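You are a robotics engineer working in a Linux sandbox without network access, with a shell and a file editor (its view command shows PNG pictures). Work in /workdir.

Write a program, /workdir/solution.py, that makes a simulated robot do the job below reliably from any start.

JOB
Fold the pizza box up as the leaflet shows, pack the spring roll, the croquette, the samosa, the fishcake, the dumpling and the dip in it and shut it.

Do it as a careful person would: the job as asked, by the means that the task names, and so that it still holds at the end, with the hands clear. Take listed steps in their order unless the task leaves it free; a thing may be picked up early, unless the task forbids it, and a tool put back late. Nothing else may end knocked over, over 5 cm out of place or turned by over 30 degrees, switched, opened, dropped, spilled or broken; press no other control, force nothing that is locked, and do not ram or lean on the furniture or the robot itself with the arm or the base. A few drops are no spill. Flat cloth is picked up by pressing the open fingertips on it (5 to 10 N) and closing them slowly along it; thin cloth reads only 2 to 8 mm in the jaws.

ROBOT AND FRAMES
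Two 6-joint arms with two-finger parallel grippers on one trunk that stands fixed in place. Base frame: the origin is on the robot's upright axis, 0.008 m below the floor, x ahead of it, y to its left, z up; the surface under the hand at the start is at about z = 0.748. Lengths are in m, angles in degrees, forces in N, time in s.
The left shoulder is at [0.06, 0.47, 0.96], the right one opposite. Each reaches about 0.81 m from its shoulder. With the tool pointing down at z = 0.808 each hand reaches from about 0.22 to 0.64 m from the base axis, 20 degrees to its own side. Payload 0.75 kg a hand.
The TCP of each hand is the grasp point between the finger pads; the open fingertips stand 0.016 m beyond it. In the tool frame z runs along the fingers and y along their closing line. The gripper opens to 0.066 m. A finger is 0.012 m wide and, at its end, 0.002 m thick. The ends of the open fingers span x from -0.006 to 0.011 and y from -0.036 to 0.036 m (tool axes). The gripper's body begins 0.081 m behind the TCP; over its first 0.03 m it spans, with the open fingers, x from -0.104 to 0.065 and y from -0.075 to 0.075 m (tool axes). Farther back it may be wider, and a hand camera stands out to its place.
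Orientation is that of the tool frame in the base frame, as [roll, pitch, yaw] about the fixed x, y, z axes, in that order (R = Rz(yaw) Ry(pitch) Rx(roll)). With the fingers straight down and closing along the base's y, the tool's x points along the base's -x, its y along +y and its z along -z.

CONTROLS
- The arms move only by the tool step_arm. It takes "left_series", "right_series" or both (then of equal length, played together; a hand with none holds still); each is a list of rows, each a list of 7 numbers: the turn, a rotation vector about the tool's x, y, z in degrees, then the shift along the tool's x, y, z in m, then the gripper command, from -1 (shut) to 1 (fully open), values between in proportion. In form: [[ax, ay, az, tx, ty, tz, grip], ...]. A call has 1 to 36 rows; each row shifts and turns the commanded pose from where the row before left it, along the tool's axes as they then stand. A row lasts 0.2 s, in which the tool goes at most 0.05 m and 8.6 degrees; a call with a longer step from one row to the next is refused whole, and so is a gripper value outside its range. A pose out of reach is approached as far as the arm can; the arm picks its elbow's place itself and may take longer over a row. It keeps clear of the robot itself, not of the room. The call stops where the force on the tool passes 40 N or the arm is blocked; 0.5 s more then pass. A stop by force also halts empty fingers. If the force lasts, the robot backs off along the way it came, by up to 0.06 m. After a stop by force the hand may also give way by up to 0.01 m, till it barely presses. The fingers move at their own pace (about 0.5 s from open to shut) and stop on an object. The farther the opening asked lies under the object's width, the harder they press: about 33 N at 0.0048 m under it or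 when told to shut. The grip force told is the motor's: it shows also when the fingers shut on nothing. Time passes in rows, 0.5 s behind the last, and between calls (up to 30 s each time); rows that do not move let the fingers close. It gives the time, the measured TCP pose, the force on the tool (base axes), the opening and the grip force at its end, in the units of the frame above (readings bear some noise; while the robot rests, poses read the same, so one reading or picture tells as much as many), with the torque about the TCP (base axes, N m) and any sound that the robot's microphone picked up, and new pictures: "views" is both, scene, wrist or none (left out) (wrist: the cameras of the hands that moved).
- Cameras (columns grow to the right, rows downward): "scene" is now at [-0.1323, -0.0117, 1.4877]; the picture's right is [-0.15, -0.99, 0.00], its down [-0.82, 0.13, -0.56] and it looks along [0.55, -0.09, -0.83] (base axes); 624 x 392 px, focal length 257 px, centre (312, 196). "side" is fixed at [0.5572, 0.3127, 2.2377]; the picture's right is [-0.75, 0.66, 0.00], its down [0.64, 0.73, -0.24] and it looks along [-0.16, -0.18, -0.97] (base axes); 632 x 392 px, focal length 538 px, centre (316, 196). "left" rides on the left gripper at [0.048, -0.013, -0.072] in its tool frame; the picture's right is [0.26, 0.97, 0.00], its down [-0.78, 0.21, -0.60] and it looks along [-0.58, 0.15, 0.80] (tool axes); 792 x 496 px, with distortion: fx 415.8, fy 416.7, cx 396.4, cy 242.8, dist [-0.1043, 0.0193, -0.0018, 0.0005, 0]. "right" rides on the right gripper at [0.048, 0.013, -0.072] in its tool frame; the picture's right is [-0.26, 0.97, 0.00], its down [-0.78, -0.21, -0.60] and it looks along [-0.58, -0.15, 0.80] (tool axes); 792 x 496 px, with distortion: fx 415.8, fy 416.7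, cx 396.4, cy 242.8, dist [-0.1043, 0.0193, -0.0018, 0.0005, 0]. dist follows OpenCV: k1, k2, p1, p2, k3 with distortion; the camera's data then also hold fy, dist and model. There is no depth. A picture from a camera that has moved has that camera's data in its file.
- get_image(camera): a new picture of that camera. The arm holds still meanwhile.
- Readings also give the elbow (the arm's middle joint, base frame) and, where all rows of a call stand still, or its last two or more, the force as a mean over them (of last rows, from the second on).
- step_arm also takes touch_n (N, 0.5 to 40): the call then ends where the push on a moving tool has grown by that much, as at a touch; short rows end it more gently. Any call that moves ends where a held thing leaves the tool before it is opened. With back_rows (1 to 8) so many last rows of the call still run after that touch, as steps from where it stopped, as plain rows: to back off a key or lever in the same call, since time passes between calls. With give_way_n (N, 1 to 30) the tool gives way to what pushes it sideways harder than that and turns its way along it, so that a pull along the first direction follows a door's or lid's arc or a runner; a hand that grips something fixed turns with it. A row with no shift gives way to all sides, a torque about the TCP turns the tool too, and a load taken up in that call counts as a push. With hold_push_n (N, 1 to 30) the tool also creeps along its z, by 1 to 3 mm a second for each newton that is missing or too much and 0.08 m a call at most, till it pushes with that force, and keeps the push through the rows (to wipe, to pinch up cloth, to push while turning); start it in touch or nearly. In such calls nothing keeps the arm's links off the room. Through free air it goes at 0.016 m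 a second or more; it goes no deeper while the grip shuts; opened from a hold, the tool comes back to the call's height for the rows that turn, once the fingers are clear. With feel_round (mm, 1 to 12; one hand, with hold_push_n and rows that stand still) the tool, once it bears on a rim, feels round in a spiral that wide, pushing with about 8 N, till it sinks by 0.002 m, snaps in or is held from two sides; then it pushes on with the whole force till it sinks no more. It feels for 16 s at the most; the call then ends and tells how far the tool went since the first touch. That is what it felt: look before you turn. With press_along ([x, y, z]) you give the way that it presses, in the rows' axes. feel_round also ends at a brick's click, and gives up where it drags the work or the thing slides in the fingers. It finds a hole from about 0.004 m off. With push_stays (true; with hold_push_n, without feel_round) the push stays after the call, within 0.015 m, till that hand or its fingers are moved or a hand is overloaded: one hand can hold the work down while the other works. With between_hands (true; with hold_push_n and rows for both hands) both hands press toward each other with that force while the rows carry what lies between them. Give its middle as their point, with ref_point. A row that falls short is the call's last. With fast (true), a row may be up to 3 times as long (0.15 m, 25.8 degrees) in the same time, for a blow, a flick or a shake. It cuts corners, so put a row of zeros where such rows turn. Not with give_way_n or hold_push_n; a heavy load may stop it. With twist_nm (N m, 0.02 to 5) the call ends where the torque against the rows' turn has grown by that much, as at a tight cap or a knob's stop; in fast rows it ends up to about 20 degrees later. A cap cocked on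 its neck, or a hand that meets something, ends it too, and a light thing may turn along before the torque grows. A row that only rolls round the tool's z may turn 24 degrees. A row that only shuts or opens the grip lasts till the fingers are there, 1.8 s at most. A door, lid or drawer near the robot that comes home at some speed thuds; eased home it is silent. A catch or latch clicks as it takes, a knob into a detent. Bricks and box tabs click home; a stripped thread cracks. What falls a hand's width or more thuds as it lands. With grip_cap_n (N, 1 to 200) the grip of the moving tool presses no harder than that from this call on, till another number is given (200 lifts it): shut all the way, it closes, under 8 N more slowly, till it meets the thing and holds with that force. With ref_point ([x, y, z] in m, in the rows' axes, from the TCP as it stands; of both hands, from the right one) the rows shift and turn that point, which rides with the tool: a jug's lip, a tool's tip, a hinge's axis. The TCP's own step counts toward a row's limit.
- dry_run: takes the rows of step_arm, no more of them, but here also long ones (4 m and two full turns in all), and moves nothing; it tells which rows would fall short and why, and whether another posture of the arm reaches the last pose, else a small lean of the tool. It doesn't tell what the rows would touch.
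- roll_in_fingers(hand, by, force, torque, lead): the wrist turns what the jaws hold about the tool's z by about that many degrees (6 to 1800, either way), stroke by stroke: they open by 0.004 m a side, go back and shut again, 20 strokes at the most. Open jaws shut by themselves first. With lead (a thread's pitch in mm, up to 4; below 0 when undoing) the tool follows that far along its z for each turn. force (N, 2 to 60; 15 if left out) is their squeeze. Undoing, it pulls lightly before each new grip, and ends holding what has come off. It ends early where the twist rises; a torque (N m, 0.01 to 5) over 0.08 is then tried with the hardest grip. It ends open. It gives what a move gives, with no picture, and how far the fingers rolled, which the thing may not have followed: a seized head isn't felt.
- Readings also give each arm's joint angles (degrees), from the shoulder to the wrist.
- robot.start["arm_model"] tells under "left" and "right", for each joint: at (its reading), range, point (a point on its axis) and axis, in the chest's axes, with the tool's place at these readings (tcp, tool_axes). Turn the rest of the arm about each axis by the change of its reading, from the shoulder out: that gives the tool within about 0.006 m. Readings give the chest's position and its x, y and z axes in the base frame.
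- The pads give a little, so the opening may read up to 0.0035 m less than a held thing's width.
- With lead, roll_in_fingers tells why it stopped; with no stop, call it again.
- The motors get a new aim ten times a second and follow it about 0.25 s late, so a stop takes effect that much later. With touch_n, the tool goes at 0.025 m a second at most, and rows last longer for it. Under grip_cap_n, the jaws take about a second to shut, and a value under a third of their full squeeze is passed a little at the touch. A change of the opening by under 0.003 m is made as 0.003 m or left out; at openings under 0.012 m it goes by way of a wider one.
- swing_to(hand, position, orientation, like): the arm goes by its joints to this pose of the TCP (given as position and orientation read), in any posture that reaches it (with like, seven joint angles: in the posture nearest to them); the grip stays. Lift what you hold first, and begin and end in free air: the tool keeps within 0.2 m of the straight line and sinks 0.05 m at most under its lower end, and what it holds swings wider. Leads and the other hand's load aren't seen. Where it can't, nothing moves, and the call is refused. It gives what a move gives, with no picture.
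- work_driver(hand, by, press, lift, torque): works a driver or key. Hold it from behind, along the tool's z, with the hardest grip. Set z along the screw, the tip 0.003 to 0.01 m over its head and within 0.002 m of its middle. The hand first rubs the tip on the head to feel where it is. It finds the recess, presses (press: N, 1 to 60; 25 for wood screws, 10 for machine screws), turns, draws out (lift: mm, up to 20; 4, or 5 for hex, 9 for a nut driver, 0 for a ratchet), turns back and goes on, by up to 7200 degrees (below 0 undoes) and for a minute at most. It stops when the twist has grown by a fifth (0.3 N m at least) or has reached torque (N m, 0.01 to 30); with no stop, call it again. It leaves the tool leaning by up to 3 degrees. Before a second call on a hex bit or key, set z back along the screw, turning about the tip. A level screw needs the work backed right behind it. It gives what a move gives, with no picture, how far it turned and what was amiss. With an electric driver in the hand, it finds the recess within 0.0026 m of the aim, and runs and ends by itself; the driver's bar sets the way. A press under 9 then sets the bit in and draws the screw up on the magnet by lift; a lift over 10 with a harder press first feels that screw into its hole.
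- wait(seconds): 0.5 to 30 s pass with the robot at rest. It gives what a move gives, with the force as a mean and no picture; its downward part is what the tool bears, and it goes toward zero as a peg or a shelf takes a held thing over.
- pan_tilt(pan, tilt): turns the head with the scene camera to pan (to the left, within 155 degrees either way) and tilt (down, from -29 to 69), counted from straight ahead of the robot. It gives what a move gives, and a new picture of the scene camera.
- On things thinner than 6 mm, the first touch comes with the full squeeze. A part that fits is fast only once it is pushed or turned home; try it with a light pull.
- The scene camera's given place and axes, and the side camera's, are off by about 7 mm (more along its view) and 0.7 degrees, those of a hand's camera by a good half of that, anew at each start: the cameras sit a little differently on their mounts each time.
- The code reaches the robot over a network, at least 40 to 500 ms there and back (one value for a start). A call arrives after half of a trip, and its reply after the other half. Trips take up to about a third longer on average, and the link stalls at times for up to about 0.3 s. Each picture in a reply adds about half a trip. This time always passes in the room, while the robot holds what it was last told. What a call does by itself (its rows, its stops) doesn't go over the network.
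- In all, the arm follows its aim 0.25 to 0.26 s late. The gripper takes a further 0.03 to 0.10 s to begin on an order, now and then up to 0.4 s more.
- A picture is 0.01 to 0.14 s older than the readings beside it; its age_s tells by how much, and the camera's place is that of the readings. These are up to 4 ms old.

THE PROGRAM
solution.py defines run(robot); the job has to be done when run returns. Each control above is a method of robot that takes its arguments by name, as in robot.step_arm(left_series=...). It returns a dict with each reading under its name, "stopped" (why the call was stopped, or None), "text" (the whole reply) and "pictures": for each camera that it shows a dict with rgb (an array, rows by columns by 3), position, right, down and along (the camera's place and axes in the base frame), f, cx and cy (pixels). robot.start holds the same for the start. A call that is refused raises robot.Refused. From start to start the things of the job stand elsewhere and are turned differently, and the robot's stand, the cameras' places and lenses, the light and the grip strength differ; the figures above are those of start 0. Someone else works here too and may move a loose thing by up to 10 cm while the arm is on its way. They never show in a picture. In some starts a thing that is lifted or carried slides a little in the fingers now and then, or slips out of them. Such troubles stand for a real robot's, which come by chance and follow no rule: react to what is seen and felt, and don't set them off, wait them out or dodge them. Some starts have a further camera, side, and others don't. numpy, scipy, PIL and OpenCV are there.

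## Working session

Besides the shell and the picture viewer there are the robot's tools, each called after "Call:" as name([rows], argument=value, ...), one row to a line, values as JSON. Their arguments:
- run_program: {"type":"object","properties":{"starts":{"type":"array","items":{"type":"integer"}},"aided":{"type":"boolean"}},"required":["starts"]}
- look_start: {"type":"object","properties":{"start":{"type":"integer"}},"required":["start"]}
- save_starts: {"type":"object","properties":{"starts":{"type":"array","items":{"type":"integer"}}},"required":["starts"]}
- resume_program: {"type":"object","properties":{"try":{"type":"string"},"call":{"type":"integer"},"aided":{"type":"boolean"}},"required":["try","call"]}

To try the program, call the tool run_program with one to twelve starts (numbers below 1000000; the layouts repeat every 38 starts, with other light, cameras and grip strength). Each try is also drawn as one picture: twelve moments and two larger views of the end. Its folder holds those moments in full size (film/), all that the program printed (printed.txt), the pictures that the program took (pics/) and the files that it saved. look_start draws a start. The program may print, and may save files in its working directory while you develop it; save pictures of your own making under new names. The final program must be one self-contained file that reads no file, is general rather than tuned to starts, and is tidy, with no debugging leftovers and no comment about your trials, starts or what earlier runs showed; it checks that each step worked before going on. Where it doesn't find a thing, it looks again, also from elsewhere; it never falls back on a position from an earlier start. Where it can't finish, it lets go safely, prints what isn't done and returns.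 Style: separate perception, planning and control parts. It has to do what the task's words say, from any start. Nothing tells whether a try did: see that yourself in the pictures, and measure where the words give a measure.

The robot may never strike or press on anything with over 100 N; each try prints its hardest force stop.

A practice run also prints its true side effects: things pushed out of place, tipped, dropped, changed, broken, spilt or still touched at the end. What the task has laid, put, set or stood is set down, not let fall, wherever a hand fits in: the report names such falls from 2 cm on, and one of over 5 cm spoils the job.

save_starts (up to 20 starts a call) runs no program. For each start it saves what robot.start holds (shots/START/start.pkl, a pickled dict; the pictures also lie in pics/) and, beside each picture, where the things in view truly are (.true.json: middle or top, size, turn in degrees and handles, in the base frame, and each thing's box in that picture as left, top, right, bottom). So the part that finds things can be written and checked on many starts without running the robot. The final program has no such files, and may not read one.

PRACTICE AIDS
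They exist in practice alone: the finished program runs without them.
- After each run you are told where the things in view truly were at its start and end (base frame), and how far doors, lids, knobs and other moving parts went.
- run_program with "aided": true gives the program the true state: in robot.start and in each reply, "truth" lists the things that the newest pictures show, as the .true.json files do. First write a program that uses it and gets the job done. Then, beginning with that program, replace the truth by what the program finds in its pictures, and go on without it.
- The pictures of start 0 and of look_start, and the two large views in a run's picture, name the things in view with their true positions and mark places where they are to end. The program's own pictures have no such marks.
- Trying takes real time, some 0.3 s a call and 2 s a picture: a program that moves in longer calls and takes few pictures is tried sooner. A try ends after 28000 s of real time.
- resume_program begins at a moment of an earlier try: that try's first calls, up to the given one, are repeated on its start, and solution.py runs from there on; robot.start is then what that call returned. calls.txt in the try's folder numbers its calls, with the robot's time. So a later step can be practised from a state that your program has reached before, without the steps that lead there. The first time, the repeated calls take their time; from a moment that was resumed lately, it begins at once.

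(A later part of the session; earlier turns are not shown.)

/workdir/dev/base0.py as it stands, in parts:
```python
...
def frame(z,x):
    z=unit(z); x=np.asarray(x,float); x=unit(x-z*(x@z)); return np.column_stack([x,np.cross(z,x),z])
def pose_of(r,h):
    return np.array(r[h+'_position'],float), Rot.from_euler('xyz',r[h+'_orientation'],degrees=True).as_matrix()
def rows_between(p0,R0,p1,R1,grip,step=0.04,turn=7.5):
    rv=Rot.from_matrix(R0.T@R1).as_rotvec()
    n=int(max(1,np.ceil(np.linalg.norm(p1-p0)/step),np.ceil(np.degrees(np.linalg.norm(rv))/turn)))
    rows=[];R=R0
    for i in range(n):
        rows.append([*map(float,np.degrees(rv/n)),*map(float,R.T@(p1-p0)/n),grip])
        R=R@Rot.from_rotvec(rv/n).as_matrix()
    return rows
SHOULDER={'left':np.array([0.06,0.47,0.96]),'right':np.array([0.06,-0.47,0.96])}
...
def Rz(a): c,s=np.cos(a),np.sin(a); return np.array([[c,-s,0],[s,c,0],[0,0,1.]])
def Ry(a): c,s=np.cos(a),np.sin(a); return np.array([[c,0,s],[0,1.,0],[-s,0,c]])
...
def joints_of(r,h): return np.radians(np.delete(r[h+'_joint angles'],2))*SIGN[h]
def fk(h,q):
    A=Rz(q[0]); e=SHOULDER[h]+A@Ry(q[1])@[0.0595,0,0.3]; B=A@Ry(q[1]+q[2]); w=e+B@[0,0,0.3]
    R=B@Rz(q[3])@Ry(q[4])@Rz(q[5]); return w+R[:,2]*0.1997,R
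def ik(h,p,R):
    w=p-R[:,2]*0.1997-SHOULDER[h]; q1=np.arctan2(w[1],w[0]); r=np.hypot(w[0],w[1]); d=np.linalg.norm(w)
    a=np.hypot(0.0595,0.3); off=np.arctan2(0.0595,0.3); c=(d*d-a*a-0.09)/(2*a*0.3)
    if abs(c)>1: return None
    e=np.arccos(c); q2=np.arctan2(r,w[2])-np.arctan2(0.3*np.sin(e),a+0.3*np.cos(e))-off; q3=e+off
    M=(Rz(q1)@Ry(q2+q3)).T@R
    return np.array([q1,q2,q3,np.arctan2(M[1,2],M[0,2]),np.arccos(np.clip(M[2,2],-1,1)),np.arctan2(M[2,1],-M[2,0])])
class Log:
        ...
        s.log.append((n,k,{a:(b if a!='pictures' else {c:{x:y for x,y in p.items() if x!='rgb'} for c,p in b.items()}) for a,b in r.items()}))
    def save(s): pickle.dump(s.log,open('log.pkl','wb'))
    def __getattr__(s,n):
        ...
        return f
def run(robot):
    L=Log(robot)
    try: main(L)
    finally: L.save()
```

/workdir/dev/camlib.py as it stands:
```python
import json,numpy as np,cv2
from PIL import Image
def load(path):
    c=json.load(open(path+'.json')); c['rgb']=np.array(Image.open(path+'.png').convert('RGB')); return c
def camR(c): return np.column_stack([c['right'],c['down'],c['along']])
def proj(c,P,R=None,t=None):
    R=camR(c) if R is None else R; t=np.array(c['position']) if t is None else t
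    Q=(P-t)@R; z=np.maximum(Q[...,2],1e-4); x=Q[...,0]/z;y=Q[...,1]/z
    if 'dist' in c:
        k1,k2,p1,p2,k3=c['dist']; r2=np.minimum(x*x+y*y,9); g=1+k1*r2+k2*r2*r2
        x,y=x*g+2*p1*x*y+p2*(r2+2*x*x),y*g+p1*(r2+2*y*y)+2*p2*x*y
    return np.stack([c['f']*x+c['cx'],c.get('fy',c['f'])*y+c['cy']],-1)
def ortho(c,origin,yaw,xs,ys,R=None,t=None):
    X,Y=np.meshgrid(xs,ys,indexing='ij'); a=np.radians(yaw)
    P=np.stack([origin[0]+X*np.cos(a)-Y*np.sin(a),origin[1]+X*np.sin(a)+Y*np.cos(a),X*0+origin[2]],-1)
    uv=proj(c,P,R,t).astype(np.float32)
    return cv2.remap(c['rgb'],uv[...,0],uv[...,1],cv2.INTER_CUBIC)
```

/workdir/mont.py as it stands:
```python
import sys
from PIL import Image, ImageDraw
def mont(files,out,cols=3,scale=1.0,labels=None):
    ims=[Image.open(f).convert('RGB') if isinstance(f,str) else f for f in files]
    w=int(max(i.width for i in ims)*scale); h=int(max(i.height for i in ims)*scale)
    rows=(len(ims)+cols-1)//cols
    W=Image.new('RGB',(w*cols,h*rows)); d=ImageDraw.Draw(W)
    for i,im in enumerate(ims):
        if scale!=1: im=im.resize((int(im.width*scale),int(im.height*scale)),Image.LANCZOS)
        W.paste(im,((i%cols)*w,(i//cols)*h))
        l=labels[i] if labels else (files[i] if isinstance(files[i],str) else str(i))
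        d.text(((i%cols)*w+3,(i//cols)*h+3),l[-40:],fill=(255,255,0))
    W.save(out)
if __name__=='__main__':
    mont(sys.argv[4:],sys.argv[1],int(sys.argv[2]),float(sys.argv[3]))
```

View /tmp/m.png

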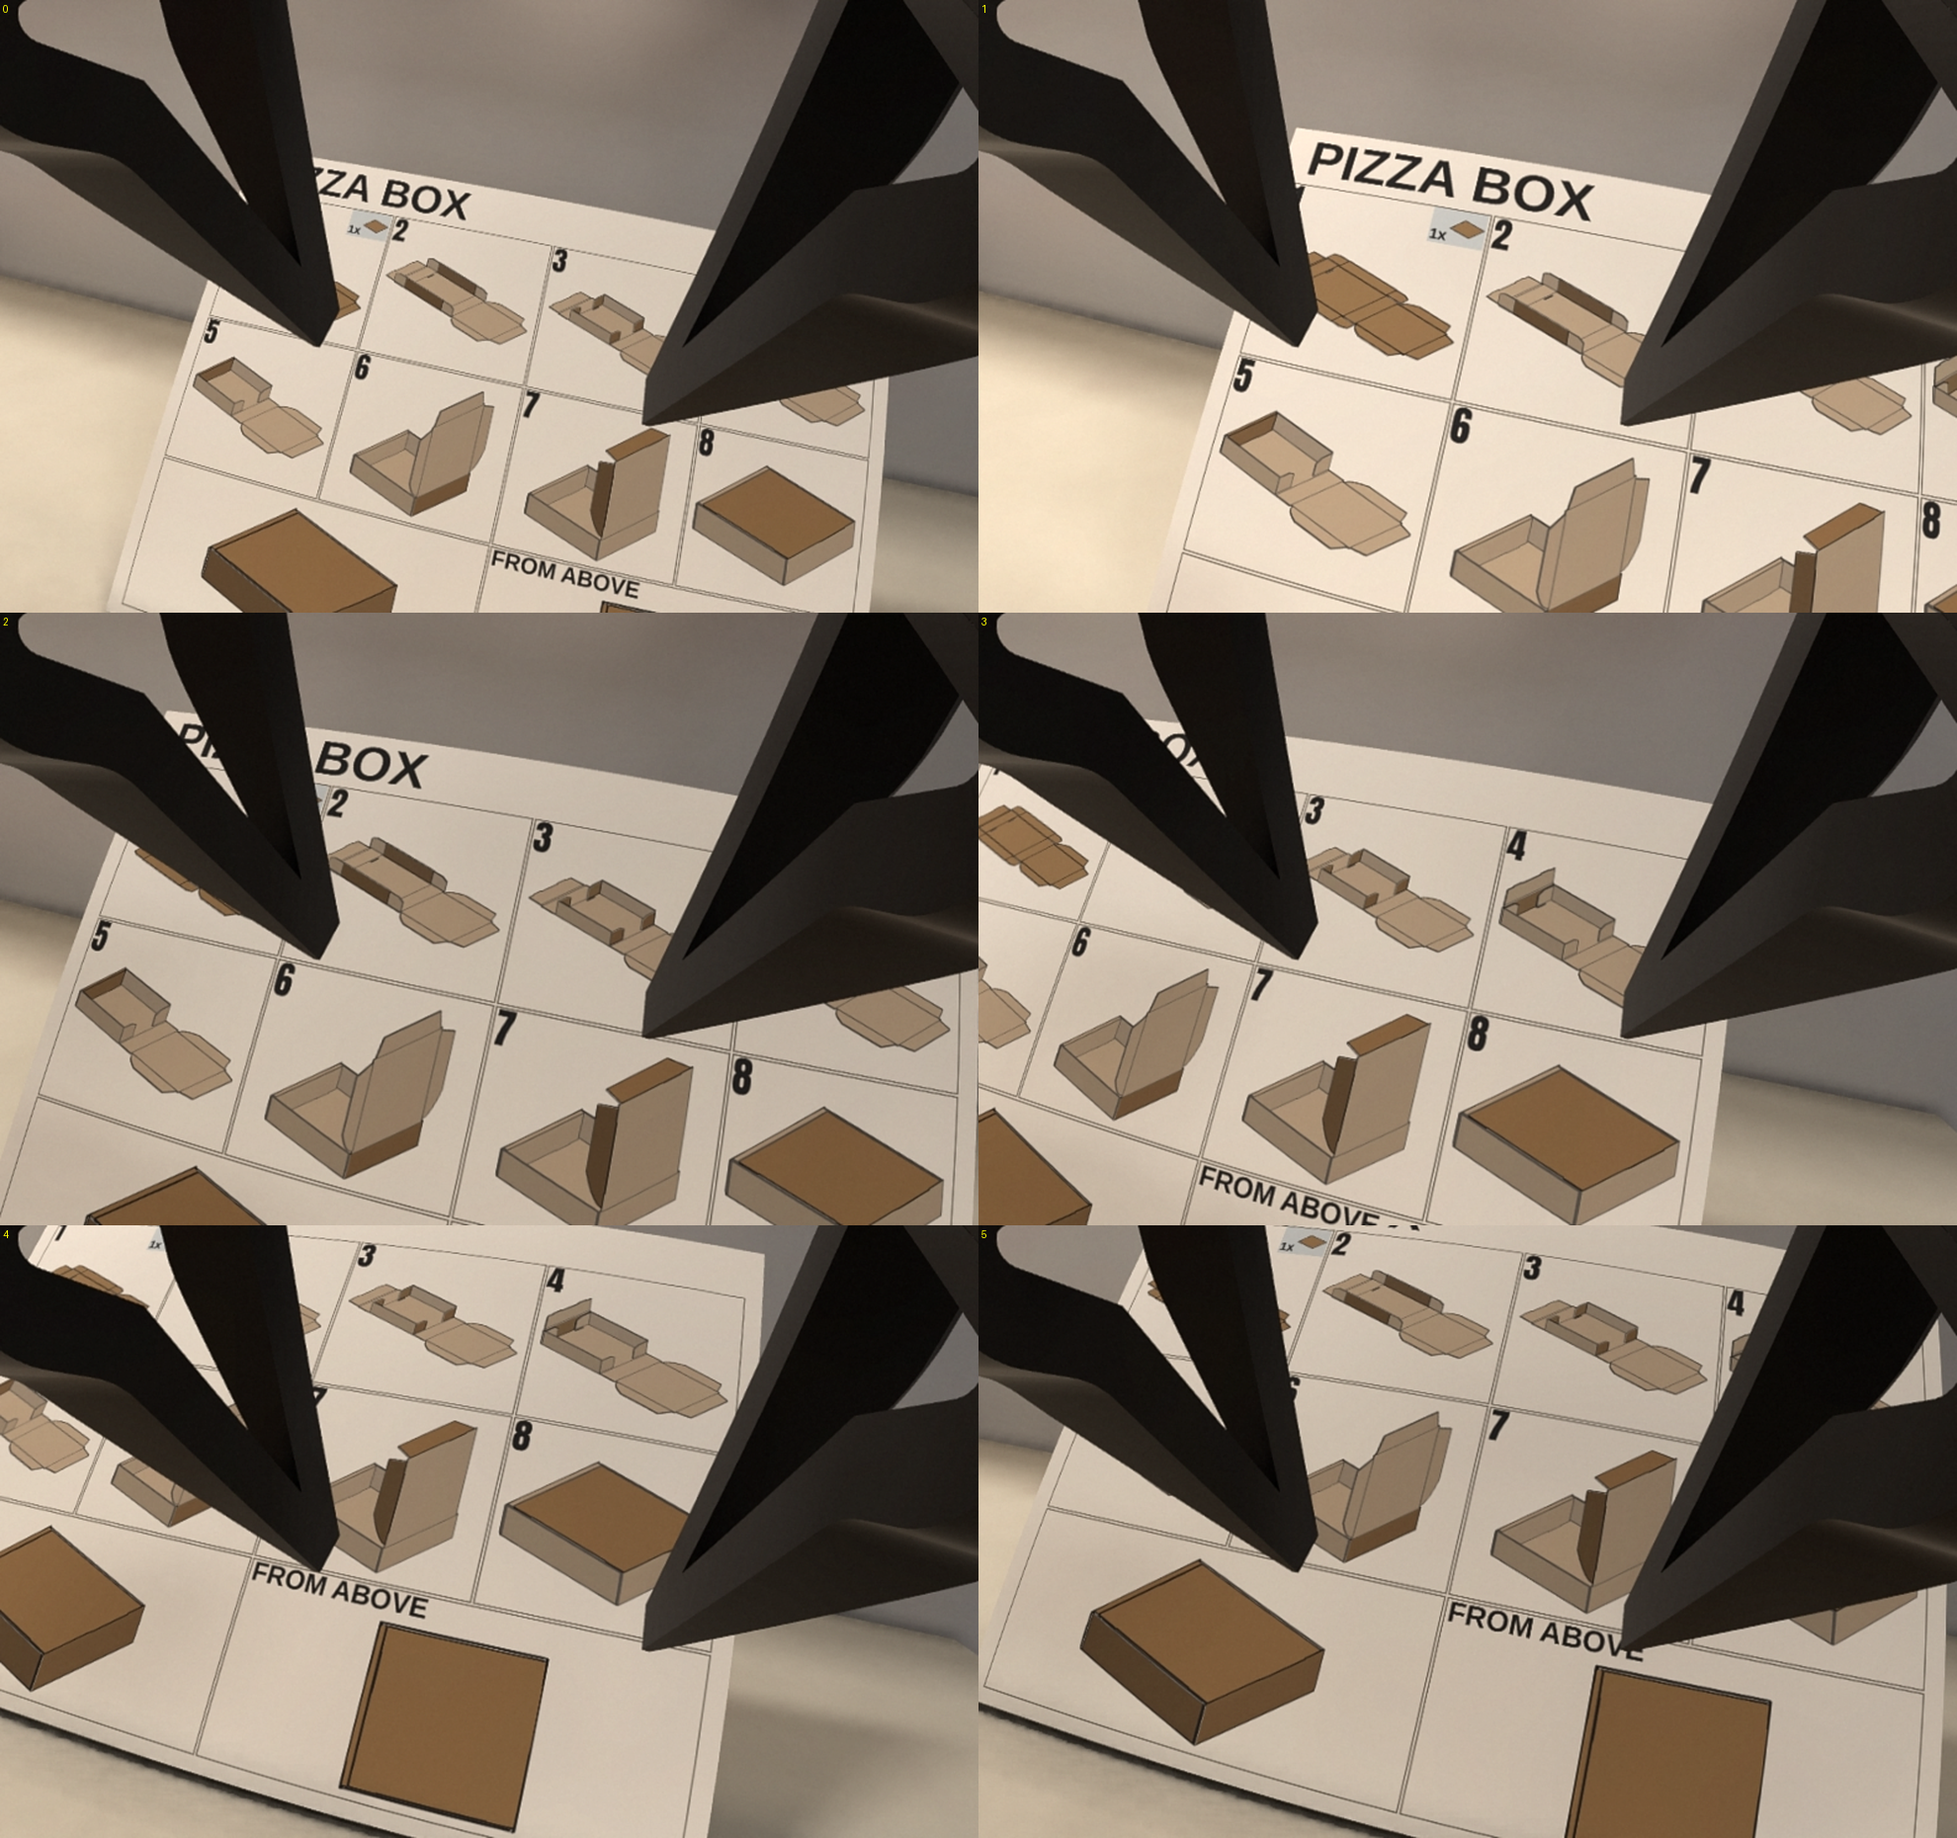

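```bash
cd /workdir; ls runs/004_start8/pics/*.png | xargs -n1 basename | tr '\n' ' '; ls runs/004_start8; df -h /workdir /tmp
```

```text
000_left.png 000_right.png 000_scene.png 000_side.png 002_left.png 003_left.png 005_left.png 006_left.png 007_left.png 009_left.png 010_left.png 011_left.png 013_left.png 014_left.png 015_left.png 017_left.png 018_left.png 020_left.png 021_left.png 023_left.png 024_left.png 037_right.png 038_right.png 040_right.png 041_right.png 042_right.png 044_right.png 045_right.png 047_side.png calls.txt
film
film.png
log.pkl
pics
printed.txt
solution.py
Filesystem      Size  Used Avail Use% Mounted on
/dev/vda        252G  1.7G   80G   3% /
/dev/vda        252G  1.7G   80G   3% /
```

```bash
cd /workdir/dev; python3 - <<'E'
from camlib import *
import sys; sys.path.append('..')
from mont import mont
xs=np.arange(0.2,-0.2,-0.0008); ys=np.arange(0.45,-0.26,-0.0008)
mont([Image.fromarray(np.clip(ortho(load(f'../runs/004_start8/pics/{i:03d}_left'),[0.416,0.12,0.746],-4.3,xs,ys)*1.6,0,255).astype(np.uint8)) for i in (2,3,5,7)],'/tmp/m.png',2,1)
E
```

```text
(no output)
```

View /tmp/m.png

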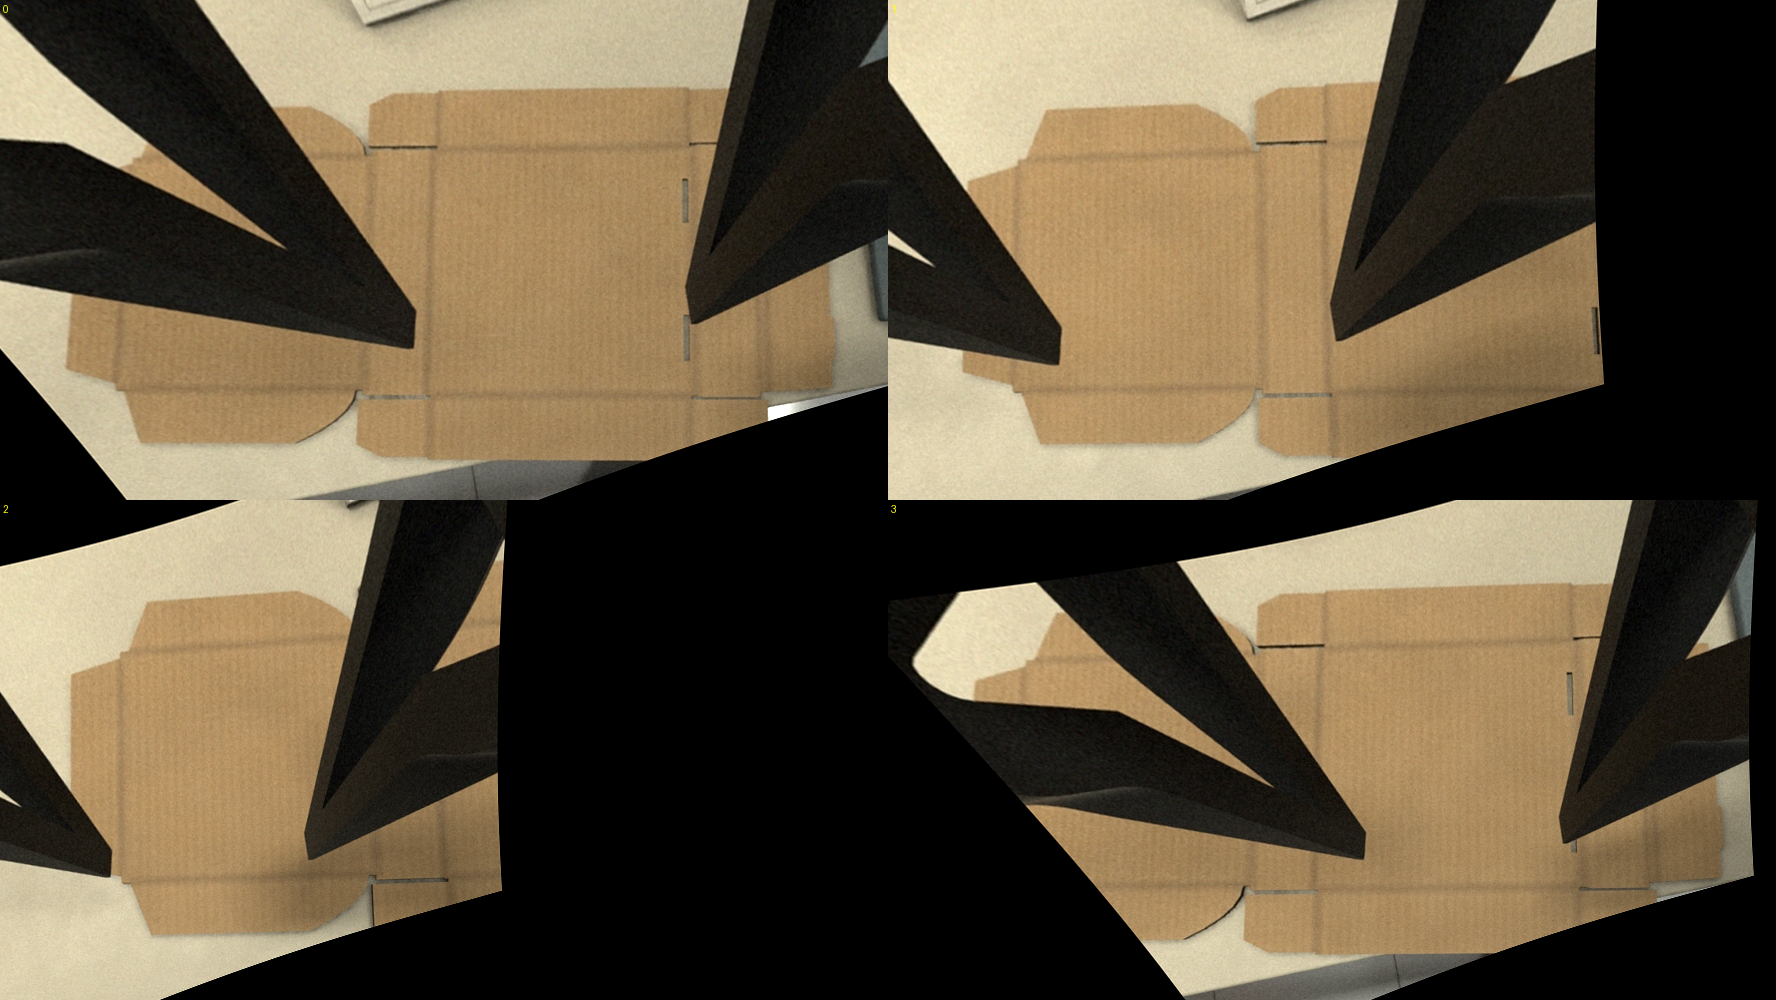

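```bash
cd /workdir/dev; cat > fit0.py <<'E'
from camlib import *
from scipy.spatial.transform import Rotation as Rot
from scipy.optimize import least_squares
from scipy.ndimage import map_coordinates
import glob,pickle
HALF=[(0,-0.2125),(0.0985,-0.2125),(0.0985,-0.165),(0.1035,-0.162),(0.142,-0.162),(0.1515,-0.142),(0.1515,-0.1032),(0.1529,-0.1032),(0.1529,0.1032),(0.1515,0.1032),(0.1515,0.141),(0.142,0.161),(0.1035,0.161),(0.104,0.163),(0.122,0.178),(0.141,0.21),(0.141,0.342),(0.098,0.354),(0.096,0.362),(0.092,0.363),(0.083,0.403),(0,0.403)]
def outline(H): H=np.array(H); return np.vstack([H,H[-2:0:-1]*[-1,1]])
def samples(poly,step=0.004):
    P=[];N=[];I=[]
    for i,(a,b) in enumerate(zip(poly,np.roll(poly,-1,0))):
        L=np.linalg.norm(b-a)
        if L<0.012: continue
        d=(b-a)/L
        for s in np.arange(0.004,L-0.003,step): P.append([*(a+d*s),0]); N.append([d[1],-d[0],0]); I.append(i)
    return np.array(P),np.array(N),np.array(I)
def feats(rgb):
    f=cv2.GaussianBlur(rgb.astype(np.float32),(0,0),1.0)+4
    return np.log(f[...,0]/f[...,2]),f.mean(2)
def fit(c,R,t,P,N,ranges=(40,25,12,6,4)):
    ch,lum=feats(c['rgb']); dark=cv2.dilate((lum<0.45*np.percentile(lum,70)).astype(np.uint8),np.ones((3,3)))
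    dark=cv2.dilate(cv2.morphologyEx(dark,cv2.MORPH_OPEN,np.ones((11,11))),np.ones((7,7)))
    for rg in ranges:
        uv=proj(c,P,R,t); T=proj(c,P+1e-3*np.cross([0,0,1],N),R,t)-uv; n=T[:,::-1]*[1,-1]; n/=np.linalg.norm(n,axis=1)[:,None]+1e-12
        n*=np.sign(np.sum(n*(proj(c,P+1e-3*N,R,t)-uv),1))[:,None]
        s=np.arange(-rg-2,rg+2.1,0.5); G=uv[:,None]+n[:,None]*s[None,:,None]
        v=map_coordinates(ch,[G[...,1],G[...,0]],order=1); bad=map_coordinates(dark,[G[...,1],G[...,0]],order=0,cval=1)>0
        g=v[:,:-8]-v[:,8:]; g[bad[:,:-8]|bad[:,8:]]=0
        k=g.argmax(1); ok=(g.max(1)>0.12)&(k>0)&(k<g.shape[1]-1)&(((P-t)@R)[:,2]>0.03)
        w=np.maximum(g-0.7*g.max(1)[:,None],0)*(abs(np.arange(g.shape[1])-k[:,None])<7); off=(w*s[4:-4]).sum(1)/(w.sum(1)+1e-9)
        tgt=uv+n*off[:,None]
        def res(x): return np.r_[np.sum((proj(c,P[ok],Rot.from_rotvec(x[:3]).as_matrix()@R,t+x[3:])-tgt[ok])*n[ok],1),x[:3]/0.06*rg/8,x[3:]/0.01*rg/8]
        x=least_squares(res,np.zeros(6),loss='cauchy',f_scale=rg/5,x_scale=0.01).x
        e=res(x)[:-6]; R=Rot.from_rotvec(x[:3]).as_matrix()@R; t=t+x[3:]
    return R,t,ok,e,tgt,n,dark
def truth_pose(s):
    th={}
    for f in glob.glob(f'/workdir/shots/{s}/pics/*.true.json'):
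        for t in json.load(open(f))['things']: th[t['name']]=t
    return pose_from_truth(th)
def pose_from_truth(th):
    M={'':(0,0),' front wall':(0,-.1323),' wall top':(0,-.1611),' inner wall':(0,-.1895),' left front ear':(-.127,-.1325),' right front ear':(.127,-.1325),' left side':(-.1272,0),' right side':(.1272,0)}
    A=np.array([complex(*M[k]) for k in M if 'pizza box'+k in th]);B=np.array([complex(*th['pizza box'+k]['centre'][:2]) for k in M if 'pizza box'+k in th])
    a=np.angle(np.sum((B-B.mean())*np.conj(A-A.mean()))); o=B.mean()-A.mean()*np.exp(1j*a)
    b=th['pizza box']; z=np.mean([b['centre'][2]+0.0015,b['foot_top_z'][0]+0.003,b['foot_top_z'][1]])
    return Rot.from_euler('z',a).as_matrix(),np.array([o.real,o.imag,z])
if __name__=='__main__':
    np.set_printoptions(precision=1,suppress=True,linewidth=200)
    P,N,I=samples(outline(HALF)); xs=np.arange(0.17,-0.17,-0.0004); ys=np.arange(0.42,-0.23,-0.0004); S=0;W=0; out=[]
    for s in (8,3,21):
        Rb,ob=truth_pose(s)
        for f in sorted(glob.glob(f'../runs/004_start{s}/pics/*t.png'))[2:]:
            c=load(f[:-4]); R0=Rb.T@camR(c); t0=Rb.T@(c['position']-ob)
            R,t,ok,e,tgt,n,dark=fit(c,R0,t0,P,N)
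            if s==8: print(s,f[-13:],ok.sum(),np.median(abs(e)).round(2),Rb@(t-t0)*1000,Rot.from_matrix(Rb@R@R0.T@Rb.T).as_rotvec(degrees=True))
            o=ortho(c,[0,0,0],0,xs,ys,R,t).astype(np.float32); w=ortho({**c,'rgb':1-dark},[0,0,0],0,xs,ys,R,t).astype(np.float32)
            X,Y=np.meshgrid(xs,ys,indexing='ij'); d2=(X-t[0])**2+(Y-t[1])**2+t[2]**2; w*=(t[2]**2/d2)**4/d2**2
            S=S+o*w[...,None];W=W+w
    A=np.clip(S/(W[...,None]+1e-9)*1.7,0,255).astype(np.uint8); Image.fromarray(A).save('avg.png')
    for x,y in outline(HALF): cv2.circle(A,(int(round((0.42-y)/0.0004)),int(round((0.17-x)/0.0004))),2,(255,0,0),-1)
    Image.fromarray(A).save('/tmp/m.png')
E
rm /tmp/m.png; time python3 fit0.py
```

```text
8 /002_left.png 259 0.35 [-10.5  -8.2  -6. ] [ 1.  -4.2  0.1]
8 /003_left.png 184 0.18 [-3.4 -6.6  0.4] [ 2.2 -2.9 -0.6]
8 /005_left.png 145 0.36 [-5.6 -2.6 -0.4] [ 2.2 -2.7 -1.7]
8 /006_left.png 193 0.2 [-5.3 -5.6 -1.4] [ 1.7 -3.1 -1.2]
8 /007_left.png 210 0.39 [-8.7 -6.  -5.6] [ 0.9 -4.  -0.8]
8 /009_left.png 186 0.27 [-8.4 -7.8 -5.4] [ 0.6 -3.9  0.2]
8 /010_left.png 87 0.26 [-4.8 -3.9 -2.3] [ 0.7 -3.  -0.5]
8 /011_left.png 89 0.19 [-1.  -9.1 -5.5] [ 2.1 -3.  -0.4]
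8 /013_left.png 81 0.13 [-7.6 -4.2 -3.6] [ 1.9 -3.6 -1.6]
8 /014_left.png 80 0.19 [ -0.3 -11.    0.7] [ 3.7 -1.5 -0.9]
8 /015_left.png 132 0.23 [-7.5 -3.6  1. ] [ 1.1 -3.2 -2.1]
8 /017_left.png 136 0.25 [ -4.4 -10.    3.5] [ 1.6 -2.9 -0.8]
8 /018_left.png 123 0.22 [-2.8 -0.1  1.8] [ 0.  -3.2 -1.7]
8 /020_left.png 50 0.1 [-7.5 -3.3  0.8] [-0.2 -3.2 -1.2]
8 /021_left.png 105 0.24 [-6.2  5.1 -1.2] [ 1.4 -2.9 -0.4]
8 /023_left.png 93 0.13 [-8.9 -7.9  0.3] [-0.4 -1.3 -3.4]
8 /024_left.png 161 0.31 [-7.  -5.4 -0.6] [ 0.7 -3.6 -1.2]
8 037_right.png 141 0.25 [-4.2 -4.5 -3.9] [-2.3 -2.5  4.9]
8 038_right.png 184 0.14 [10.4 -8.9  1.2] [-2.6 -0.5  5.9]
8 040_right.png 241 0.32 [10.2 -5.   1.7] [-3.3 -1.1  6.2]
8 041_right.png 190 0.2 [ 8.7 -4.6 -3. ] [-2.6 -2.3  6.9]
8 042_right.png 193 0.21 [6.6 5.2 4.9] [-4.6 -2.3  5.7]
8 044_right.png 145 0.14 [ -2.5 -11.7 -10. ] [-2.9 -3.6  6.4]
8 045_right.png 92 0.16 [ 9.5 -5.4  6.2] [-3.1  0.   6. ]
real	0m20.909s
user	0m18.306s
sys	0m2.868s
```

View /tmp/m.png

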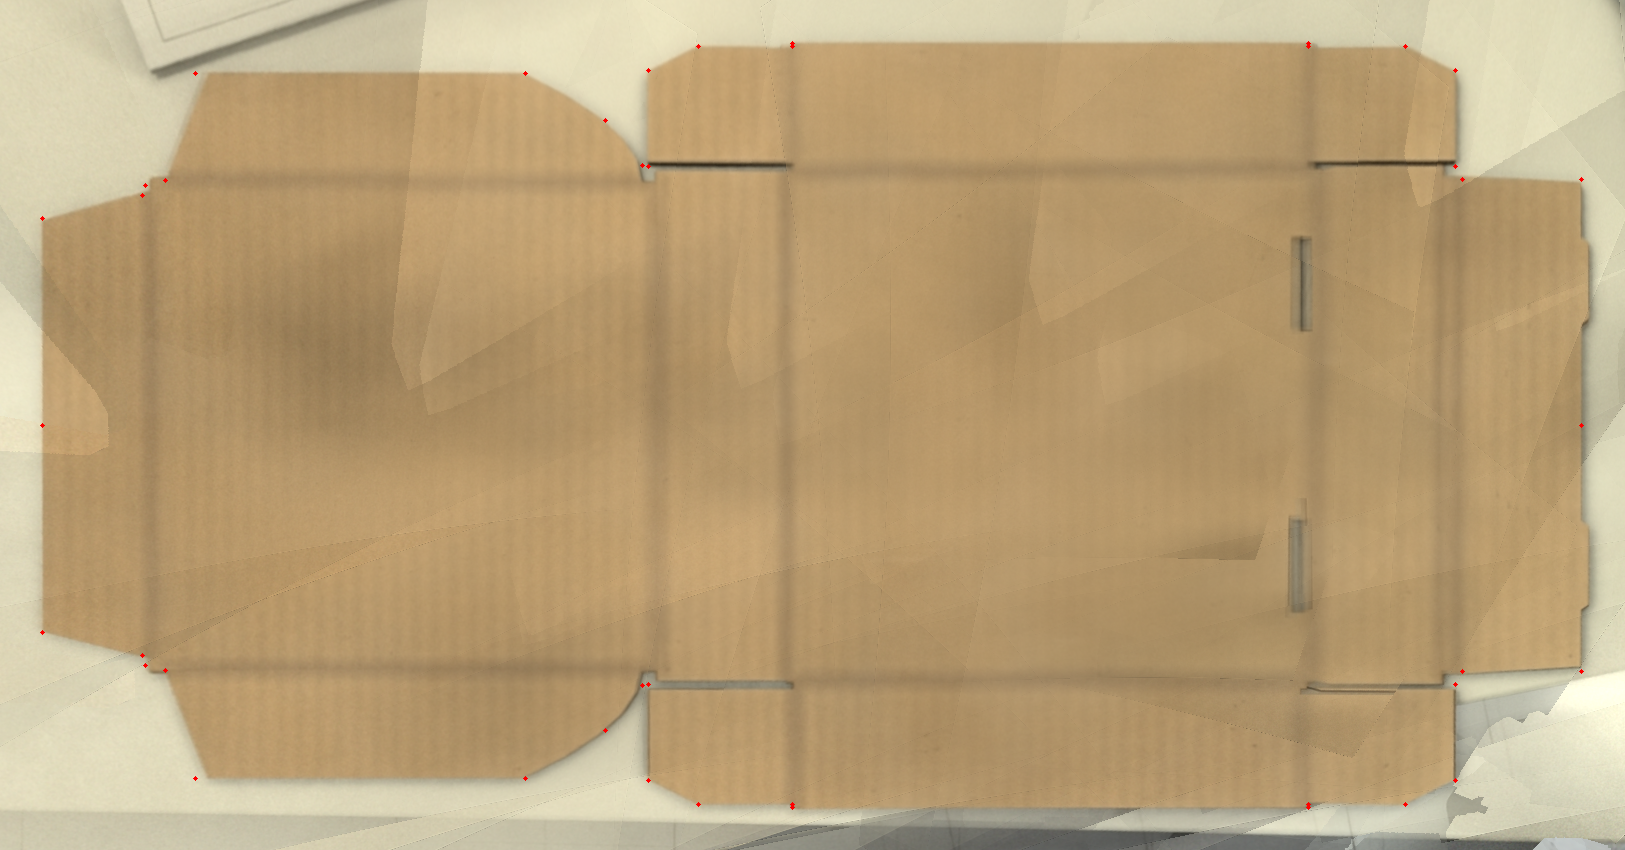

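```bash
cd /workdir/dev; python3 - <<'E'
s=open('fit0.py').read()
import re
s=re.sub(r"HALF=\[.*\n","HALF=[(0,-0.2127),(0.038,-0.2127),(0.041,-0.2155),(0.072,-0.2155),(0.075,-0.2127),(0.0965,-0.2127),(0.0985,-0.165),(0.1055,-0.162),(0.142,-0.162),(0.1515,-0.142),(0.1515,-0.1032),(0.1529,-0.1032),(0.1529,0.1032),(0.1515,0.1032),(0.1515,0.141),(0.142,0.1605),(0.1055,0.1605),(0.104,0.1645),(0.113,0.1695),(0.122,0.178),(0.132,0.193),(0.141,0.21),(0.141,0.337),(0.098,0.353),(0.098,0.36),(0.093,0.36),(0.083,0.403),(0,0.403)]\n",s)
open('fit0.py','w').write(s)
E
cat > fit1.py <<'E'
from fit0 import *
exec(open('base0.py').read())
np.set_printoptions(precision=1,suppress=True,linewidth=200)
P,N,I=samples(outline(HALF))
data={}
for s in (8,3,21):
    Rb,ob=truth_pose(s); log=pickle.load(open(f'../runs/004_start{s}/log.pkl','rb'))
    for h in('left','right'):
        rs=[r for n,k,r in log if h in r['pictures']]; fs=sorted(glob.glob(f'../runs/004_start{s}/pics/*{h}.png')); D=[]
        for r,f in list(zip(rs,fs))[1:]:
            c=load(f[:-4]); assert np.allclose(c['position'],r['pictures'][h]['position'])
            R,t,ok,e,tgt,n,dark=fit(c,Rb.T@camR(c),Rb.T@(c['position']-ob),P,N); k=np.where(ok)[0][abs(e)<2]; del c['rgb']
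            D.append(dict(c=c,P=P[k]@Rb.T+ob,N=N[k]@Rb.T,I=I[k],tgt=tgt[k],n=n[k],r=r,R=Rb@R,t=Rb@t+ob,q=ik(h,*pose_of(r,h)),q0=joints_of(r,h)))
        data[s,h]=D
pickle.dump(data,open('cal.pkl','wb'))
E
python3 fit1.py; cat > fit2.py <<'E'
from fit0 import *
exec(open('base0.py').read())
np.set_printoptions(precision=1,suppress=True,linewidth=200)
data=pickle.load(open('cal.pkl','rb'))
def chain(h,q):
    A=Rz(q[0]); S=SHOULDER[h]; e=S+A@Ry(q[1])@[0.0595,0,0.3]; B=A@Ry(q[1]+q[2]); w=e+B@[0,0,0.3]; C=B@Rz(q[3]); R=C@Ry(q[4])@Rz(q[5])
    return np.array([S,S,e,w,w,w]),np.array([[0,0,1],A[:,1],A[:,1],B[:,2],C[:,1],R[:,2]]),w+R[:,2]*0.1997,R
def grav(h,q):
    O,A,p,R=chain(h,q); m=[(0.79,O[1]+0.7*(O[2]-O[1]),1),(0.74,O[2]+0.55*(O[3]-O[2]),2),(0.8,O[3]+0.08*R[:,2]-0.01*R[:,0],5)]
    return np.array([sum(A[j]@np.cross(c-O[j],[0,0,-9.81*k]) for k,c,l in m if j<=l) for j in range(6)])
for mode in ('off','off+sag','off+sag+base'):
  print(mode)
  for (s,h),D in data.items():
    def cam(x,d):
        q=d['q0']; g=grav(h,q); dq=x[:6]+(x[12:18]*g if 'sag' in mode else 0)
        p0,R0=fk(h,q); p,R=fk(h,q+dq); dR=R@R0.T
        Rc=dR@R0@Rot.from_rotvec(x[6:9]).as_matrix()@R0.T@camR(d['c']); tc=p+dR@(d['c']['position']-p0)+R@x[9:12]
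        return Rc,tc+(x[18:21] if 'base' in mode else 0)
    def res(x):
        return np.concatenate([np.sum((proj(d['c'],d['P'],*cam(x,d))-d['tgt'])*d['n'],1) for d in D]+[x/np.array([.05]*6+[.01]*3+[.004]*3+[.02]*6+[0.01]*3)*5])
    x=least_squares(res,np.zeros(21),x_scale=0.01,loss='soft_l1').x
    E=[]
    for d in D:
        Rc,tc=cam(x,d); tip=camR(d['c']).T@(np.array(d['r'][h+'_position'])-d['c']['position'])
        E.append([*((d['t']+d['R']@tip-tc-Rc@tip)*1000),*Rot.from_matrix(d['R']@Rc.T).as_rotvec(degrees=True)])
    print(s,h,'rms px %.2f'%res(x)[:-21].std(),np.degrees(x[:6]),np.degrees(x[6:9]),x[9:12]*1e3,np.degrees(x[13:18]),x[18:]*1e3,'|',np.median(np.abs(E),0))
E
python3 fit2.py
```

```text
off
8 left rms px 1.58 [-0.9 -0.1  0.5  2.3 -1.9 -0.6] [-0.2 -0.6 -0. ] [ 5.  -2.2 -2. ] [0. 0. 0. 0. 0.] [0. 0. 0.] | [2.5 2.2 1.5 0.3 0.5 0.2]
8 right rms px 0.76 [ 0.6  1.5 -1.9 -2.9  2.3 -4.2] [-0.8  0.2 -0. ] [ 2.2 -4.4 -6. ] [0. 0. 0. 0. 0.] [0. 0. 0.] | [1.3 2.1 1.  0.1 0.3 0.1]
3 left rms px 1.22 [-0.8  0.3 -0.2  2.3 -1.   0.3] [-0.3 -0.2  0. ] [ 2.2 -2.4  0.9] [0. 0. 0. 0. 0.] [0. 0. 0.] | [2.  1.8 1.2 0.2 0.4 0.1]
3 right rms px 0.72 [-1.3  0.6 -0.9  2.5  2.6 -1.5] [-0.2  0.2 -0. ] [ 7.1  2.9 -1. ] [0. 0. 0. 0. 0.] [0. 0. 0.] | [0.7 1.5 0.5 0.  0.2 0. ]
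21 left rms px 1.64 [ 0.9  1.  -1.2 -0.7  2.6  1.2] [-0.7  0.3  0.1] [-0.7 -4.  -4.2] [0. 0. 0. 0. 0.] [0. 0. 0.] | [2.3 2.2 0.8 0.4 0.5 0.2]
21 right rms px 0.73 [-0.2  0.2 -0.3  0.1  0.7 -1.4] [ 0.1 -0.1 -0. ] [ 1.9  5.7 -8. ] [0. 0. 0. 0. 0.] [0. 0. 0.] | [0.6 1.8 0.1 0.1 0.2 0.1]
off+sag
8 left rms px 1.43 [-0.8 -1.4  1.2  2.3 -2.3 -0.5] [-0.4 -0.4 -0. ] [ 4.1 -3.8 -1. ] [ 0.1  0.   0.  -0.2  0. ] [0. 0. 0.] | [1.4 2.4 1.1 0.4 0.4 0.2]
8 right rms px 0.70 [ 0.6  2.6 -2.  -3.   2.3 -4.2] [-0.8  0.2 -0. ] [ 2.7 -4.4 -8.2] [-0.1 -0.  -1.  -0.2 -0.2] [0. 0. 0.] | [1.  1.9 1.1 0.2 0.2 0.1]
3 left rms px 1.21 [-0.8 -0.2  0.1  2.3 -1.3  0.3] [-0.4 -0.2  0. ] [ 1.8 -3.   1.4] [ 0.   0.  -0.3 -0.1  0. ] [0. 0. 0.] | [1.5 2.2 0.9 0.3 0.3 0.1]
3 right rms px 0.68 [-1.3  1.5 -1.1  2.4  2.8 -1.5] [-0.2  0.2 -0. ] [ 7.4  2.9 -3. ] [-0.1 -0.  -0.4 -0.5  0. ] [0. 0. 0.] | [0.5 1.3 0.4 0.2 0.1 0.1]
21 left rms px 1.42 [ 0.9  1.8 -2.1 -0.7  3.2  1.3] [-0.4  0.   0.1] [ 0.4 -2.6 -3.8] [-0.1  0.   1.6 -0.8 -0. ] [0. 0. 0.] | [1.7 2.5 0.8 0.3 0.5 0.1]
21 right rms px 0.63 [-0.2  1.3 -0.3 -0.1  0.6 -1.4] [ 0.1 -0.1 -0. ] [  2.4   5.4 -10.9] [-0.1 -0.1 -1.3 -0.5 -0.8] [0. 0. 0.] | [0.8 1.3 0.3 0.2 0.3 0. ]
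off+sag+base
8 left rms px 1.14 [-0.6 -0.4  0.1  2.6 -2.3 -0.4] [-0.3 -0.3 -0. ] [ 3.1 -2.6 -2.3] [ 0.1  0.2  0.4 -0.5 -0. ] [-4.5 -2.9  1.1] | [1.9 0.8 1.3 0.1 0.4 0.1]
8 right rms px 0.59 [ 0.7  3.  -2.4 -2.9  2.2 -4.1] [-0.7  0.  -0. ] [ 3.3 -3.9 -4.5] [-0.1  0.1  0.  -0.2 -0. ] [ 2.2 -0.6  6.5] | [0.8 1.4 0.9 0.1 0.2 0.1]
3 left rms px 1.02 [-0.6 -0.1 -0.5  2.5 -1.2  0.4] [-0.3 -0.1  0. ] [ 1.6 -2.1 -0.2] [ 0.   0.1 -0.2 -0.2 -0. ] [-2.  -2.7 -0.7] | [1.6 0.9 1.  0.1 0.3 0.1]
3 right rms px 0.61 [-1.  -0.2  0.   2.6  2.5 -1.4] [-0.1  0.2 -0. ] [ 7.   4.  -1.7] [ 0.  -0.   0.1 -0.3  0.1] [ 6.   0.2 -1.9] | [0.6 1.1 0.4 0.1 0.2 0. ]
21 left rms px 1.01 [ 0.4 -0.4 -0.  -0.8  2.6  1. ] [-0.3  0.   0. ] [ 0.8 -1.6 -2.3] [ 0.1  0.   0.5 -0.2 -0. ] [ 8.4 -0.7 -0.2] | [1.8 1.1 0.7 0.1 0.4 0.1]
21 right rms px 0.57 [ 0.2  0.3  0.1  0.2  0.5 -1.2] [ 0.2 -0.1 -0. ] [ 2.  7. -9.] [-0.  -0.  -0.2 -0.3 -0.2] [ 5.7 -1.7  0.1] | [0.9 0.8 0.2 0.1 0.1 0. ]
```

```bash
cd /workdir/dev && python3 - <<'E'
s=open('base0.py').read()
s=s.replace("""    def save(s):""","""        for c,p in r.get('pictures',{}).items(): cv2.imwrite('c%03d_%s.png'%(len(s.log)-1,c),p['rgb'][...,::-1])
    def save(s):""")
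s=s.replace("def run(robot):\n","def run(robot):\n    global print\n    import builtins; fo=open('out.txt','w')\n    print=lambda *a,**k: builtins.print(*a,file=fo,flush=True)\n")
open('base0.py','w').write(s)
E
cat > e3.py <<'E'
def main(robot):
    r=robot.start
    cmd={h:pose_of(r,h) for h in('left','right')}
    def go(h,p,R,grip=1,views='none'):
        p=np.array(p,float)
        q=ik(h,p,R); assert q is not None,(h,p)
        rows=rows_between(*cmd[h],p,R,grip)+[[0]*6+[grip]]*2
        r=robot.step_arm(**{h+'_series':rows},views=views)
        cmd[h]=(p,R)
        pm,Rm=pose_of(r,h)
        print(len(robot.log)-1,h,'goal',p,'err',pm-p,r[h+'_finger_gap'],r['stopped'])
        return r
    D=frame([0,0,-1],[-1,0,0])
    for g in (1,0.5,0,-0.5,-1): go('left',[0.36,0.2,0.88],frame([-0.3,0,-1],[-1,0,0]),g,'wrist')
    go('right',[0.33,-0.2,0.93],D)
    go('left',[0.30,0.12,0.97],frame([0.2,-1,-0.35],[0,0,-1]))
    for yaw,g in ((0,1),(0,-1),(45,-1),(90,-1),(90,1),(135,1),(180,1)):
        go('right',[0.33,-0.12,0.93],Rz(np.radians(yaw))@D,g); robot.get_image(camera='left')
    for yaw,g in ((90,1),(90,-1),(0,-1)):
        go('right',[0.32,0.02,0.96],Rz(np.radians(yaw))@D,g); robot.get_image(camera='left')
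    go('right',[0.33,-0.12,0.93],D)
    go('right',[0.32,-0.03,0.98],frame([0,1,-0.1],[0,0,-1])); robot.get_image(camera='left')
    go('right',[0.32,0.04,0.98],frame([0,1,-0.1],[0,0,-1]),-1); robot.get_image(camera='left')
E
cat base0.py e3.py > ../solution.py
```

```text
(no output)
```

Call:
run_program(starts=[8], aided=true)

```text
start 8: the program ran to its end; ended at 47 s after 32 calls; force stops 0; side effects: none; picture: runs/005_start8/film.png
truly, at the start (base frame, m): pizza box middle [0.416, 0.12, 0.745], turned -4.0 degrees; spring roll middle [0.392, -0.221, 0.765], turned -85.0 degrees; pizza box inside top [0.416, 0.122, 0.746], turned -4.0 degrees; croquette middle [0.461, -0.26, 0.766], turned -94.0 degrees; samosa middle [0.474, -0.174, 0.763], turned -79.0 degrees; fishcake middle [0.541, -0.264, 0.762], turned -89.0 degrees; dumpling middle [0.554, -0.179, 0.766], turned -97.0 degrees; dip middle [0.625, -0.218, 0.769], turned -74.0 degrees; pizza box left front ear middle [0.28, -0.002, 0.745], turned to -0.0 degrees (shut 90.0, open 0.0); pizza box left side middle [0.289, 0.13, 0.745], turned to 0.0 degrees (shut 90.0, open 0.0); pizza box front wall middle [0.406, -0.012, 0.745], turned to -0.0 degrees (shut 90.0, open 0.0); chopping board middle [0.51, -0.219, 0.748], turned -89.0 degrees; pizza box wall top middle [0.404, -0.04, 0.745], turned to -0.0 degrees (shut 90.0, open 0.0); pizza box inner wall middle [0.402, -0.069, 0.745], turned to 0.0 degrees (shut 90.0, open 0.0); pizza box left back ear middle [0.3, 0.261, 0.745], turned to 0.0 degrees (shut 90.0, open 0.0); pizza box right front ear middle [0.533, -0.022, 0.745], turned to -0.0 degrees (shut 90.0, open 0.0)
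truly, at the end (base frame, m): pizza box middle [0.416, 0.12, 0.745], turned -4.0 degrees; spring roll middle [0.392, -0.221, 0.765], turned -85.0 degrees; pizza box inside top [0.416, 0.122, 0.746], turned -4.0 degrees; croquette middle [0.461, -0.26, 0.766], turned -94.0 degrees; samosa middle [0.474, -0.174, 0.763], turned -79.0 degrees; fishcake middle [0.541, -0.264, 0.762], turned -89.0 degrees; dumpling middle [0.554, -0.179, 0.766], turned -97.0 degrees; dip middle [0.625, -0.218, 0.769], turned -74.0 degrees; pizza box left side middle [0.289, 0.13, 0.745], turned to 0.0 degrees (shut 90.0, open 0.0); pizza box left front ear middle [0.28, -0.002, 0.745], turned to -0.0 degrees (shut 90.0, open 0.0); pizza box front wall middle [0.406, -0.012, 0.745], turned to -0.0 degrees (shut 90.0, open 0.0); pizza box left back ear middle [0.3, 0.261, 0.745], turned to 0.0 degrees (shut 90.0, open 0.0); pizza box wall top middle [0.404, -0.04, 0.745], turned to -0.0 degrees (shut 90.0, open 0.0); pizza box inner wall middle [0.402, -0.069, 0.745], turned to 0.0 degrees (shut 90.0, open 0.0); pizza box back wall middle [0.426, 0.252, 0.745], turned to -0.0 degrees (shut 90.0, open 0.0); pizza box right front ear middle [0.533, -0.022, 0.745], turned to -0.0 degrees (shut 90.0, open 0.0)
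truly, parts that move: pizza box left front ear turns from 90 (shut) to 0 (open) degrees: -0 at the start, -0 to -0 on the way, -0 at the end; pizza box left side turns from 90 (shut) to 0 (open) degrees: 0 at the start, 0 to 0 on the way, 0 at the end; pizza box front wall turns from 90 (shut) to 0 (open) degrees: -0 at the start, -0 to -0 on the way, -0 at the end; pizza box wall top turns from 90 (shut) to 0 (open) degrees: -0 at the start, -0 to -0 on the way, -0 at the end; pizza box inner wall turns from 90 (shut) to 0 (open) degrees: 0 at the start, 0 to 0 on the way, 0 at the end; pizza box left back ear turns from 90 (shut) to 0 (open) degrees: 0 at the start, 0 to 0 on the way, 0 at the end; pizza box right front ear turns from 90 (shut) to 0 (open) degrees: -0 at the start, -0 to -0 on the way, -0 at the end; pizza box back wall turns from 90 (shut) to 0 (open) degrees: -0 at the start, -0 to -0 on the way, -0 at the end
```

```bash
cd /workdir; cat runs/005_start8/out.txt | cut -c1-100; rm -f /tmp/m.png; python3 - <<'E'
from PIL import Image
import glob,numpy as np
from mont import mont
fs=sorted(glob.glob('runs/005_start8/c0*left.png'))[6:]
mont([Image.fromarray((255*(np.array(Image.open(f).rotate(180))/255)**0.5).astype(np.uint8)).crop((150,0,720,496)) for f in fs],'/tmp/m.png',4,0.85,fs)
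E
```

```text
1 left goal [0.36 0.2  0.88] err [-0.0009 -0.0035  0.0045] 0.066 None
2 left goal [0.36 0.2  0.88] err [-0.0015 -0.0038  0.0039] 0.0499 None
3 left goal [0.36 0.2  0.88] err [-0.0014 -0.0039  0.0039] 0.0331 None
4 left goal [0.36 0.2  0.88] err [-0.0013 -0.0039  0.0039] 0.017 None
5 left goal [0.36 0.2  0.88] err [-0.0012 -0.004   0.0038] 0.0 None
6 right goal [ 0.33 -0.2   0.93] err [ 0.0014 -0.0029  0.0048] 0.066 None
7 left goal [0.3  0.12 0.97] err [-0.0017 -0.0026  0.0063] 0.0658 None
8 right goal [ 0.33 -0.12  0.93] err [-0.0005 -0.0039 -0.0018] 0.066 None
10 right goal [ 0.33 -0.12  0.93] err [ 0.0003 -0.0031 -0.0023] 0.0 None
12 right goal [ 0.33 -0.12  0.93] err [ 0.0005 -0.0026  0.0002] 0.0 None
14 right goal [ 0.33 -0.12  0.93] err [ 0.0006 -0.0002  0.0012] 0.0 None
16 right goal [ 0.33 -0.12  0.93] err [ 0.0003 -0.0001  0.0011] 0.066 None
18 right goal [ 0.33 -0.12  0.93] err [ 0.0004 -0.0005  0.0011] 0.066 None
20 right goal [ 0.33 -0.12  0.93] err [0.001  0.0002 0.0011] 0.066 None
22 right goal [0.32 0.02 0.96] err [ 0.0019 -0.0031 -0.0009] 0.066 None
24 right goal [0.32 0.02 0.96] err [ 0.0022 -0.0026 -0.0006] 0.0 None
26 right goal [0.32 0.02 0.96] err [ 0.0034  0.0003 -0.0043] 0.0 None
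28 right goal [ 0.33 -0.12  0.93] err [-0.0009  0.0005 -0.0057] 0.066 None
29 right goal [ 0.32 -0.03  0.98] err [-0.0029 -0.0007 -0.0011] 0.066 None
31 right goal [0.32 0.04 0.98] err [-0.0011 -0.0019 -0.0021] 0.0 None
```

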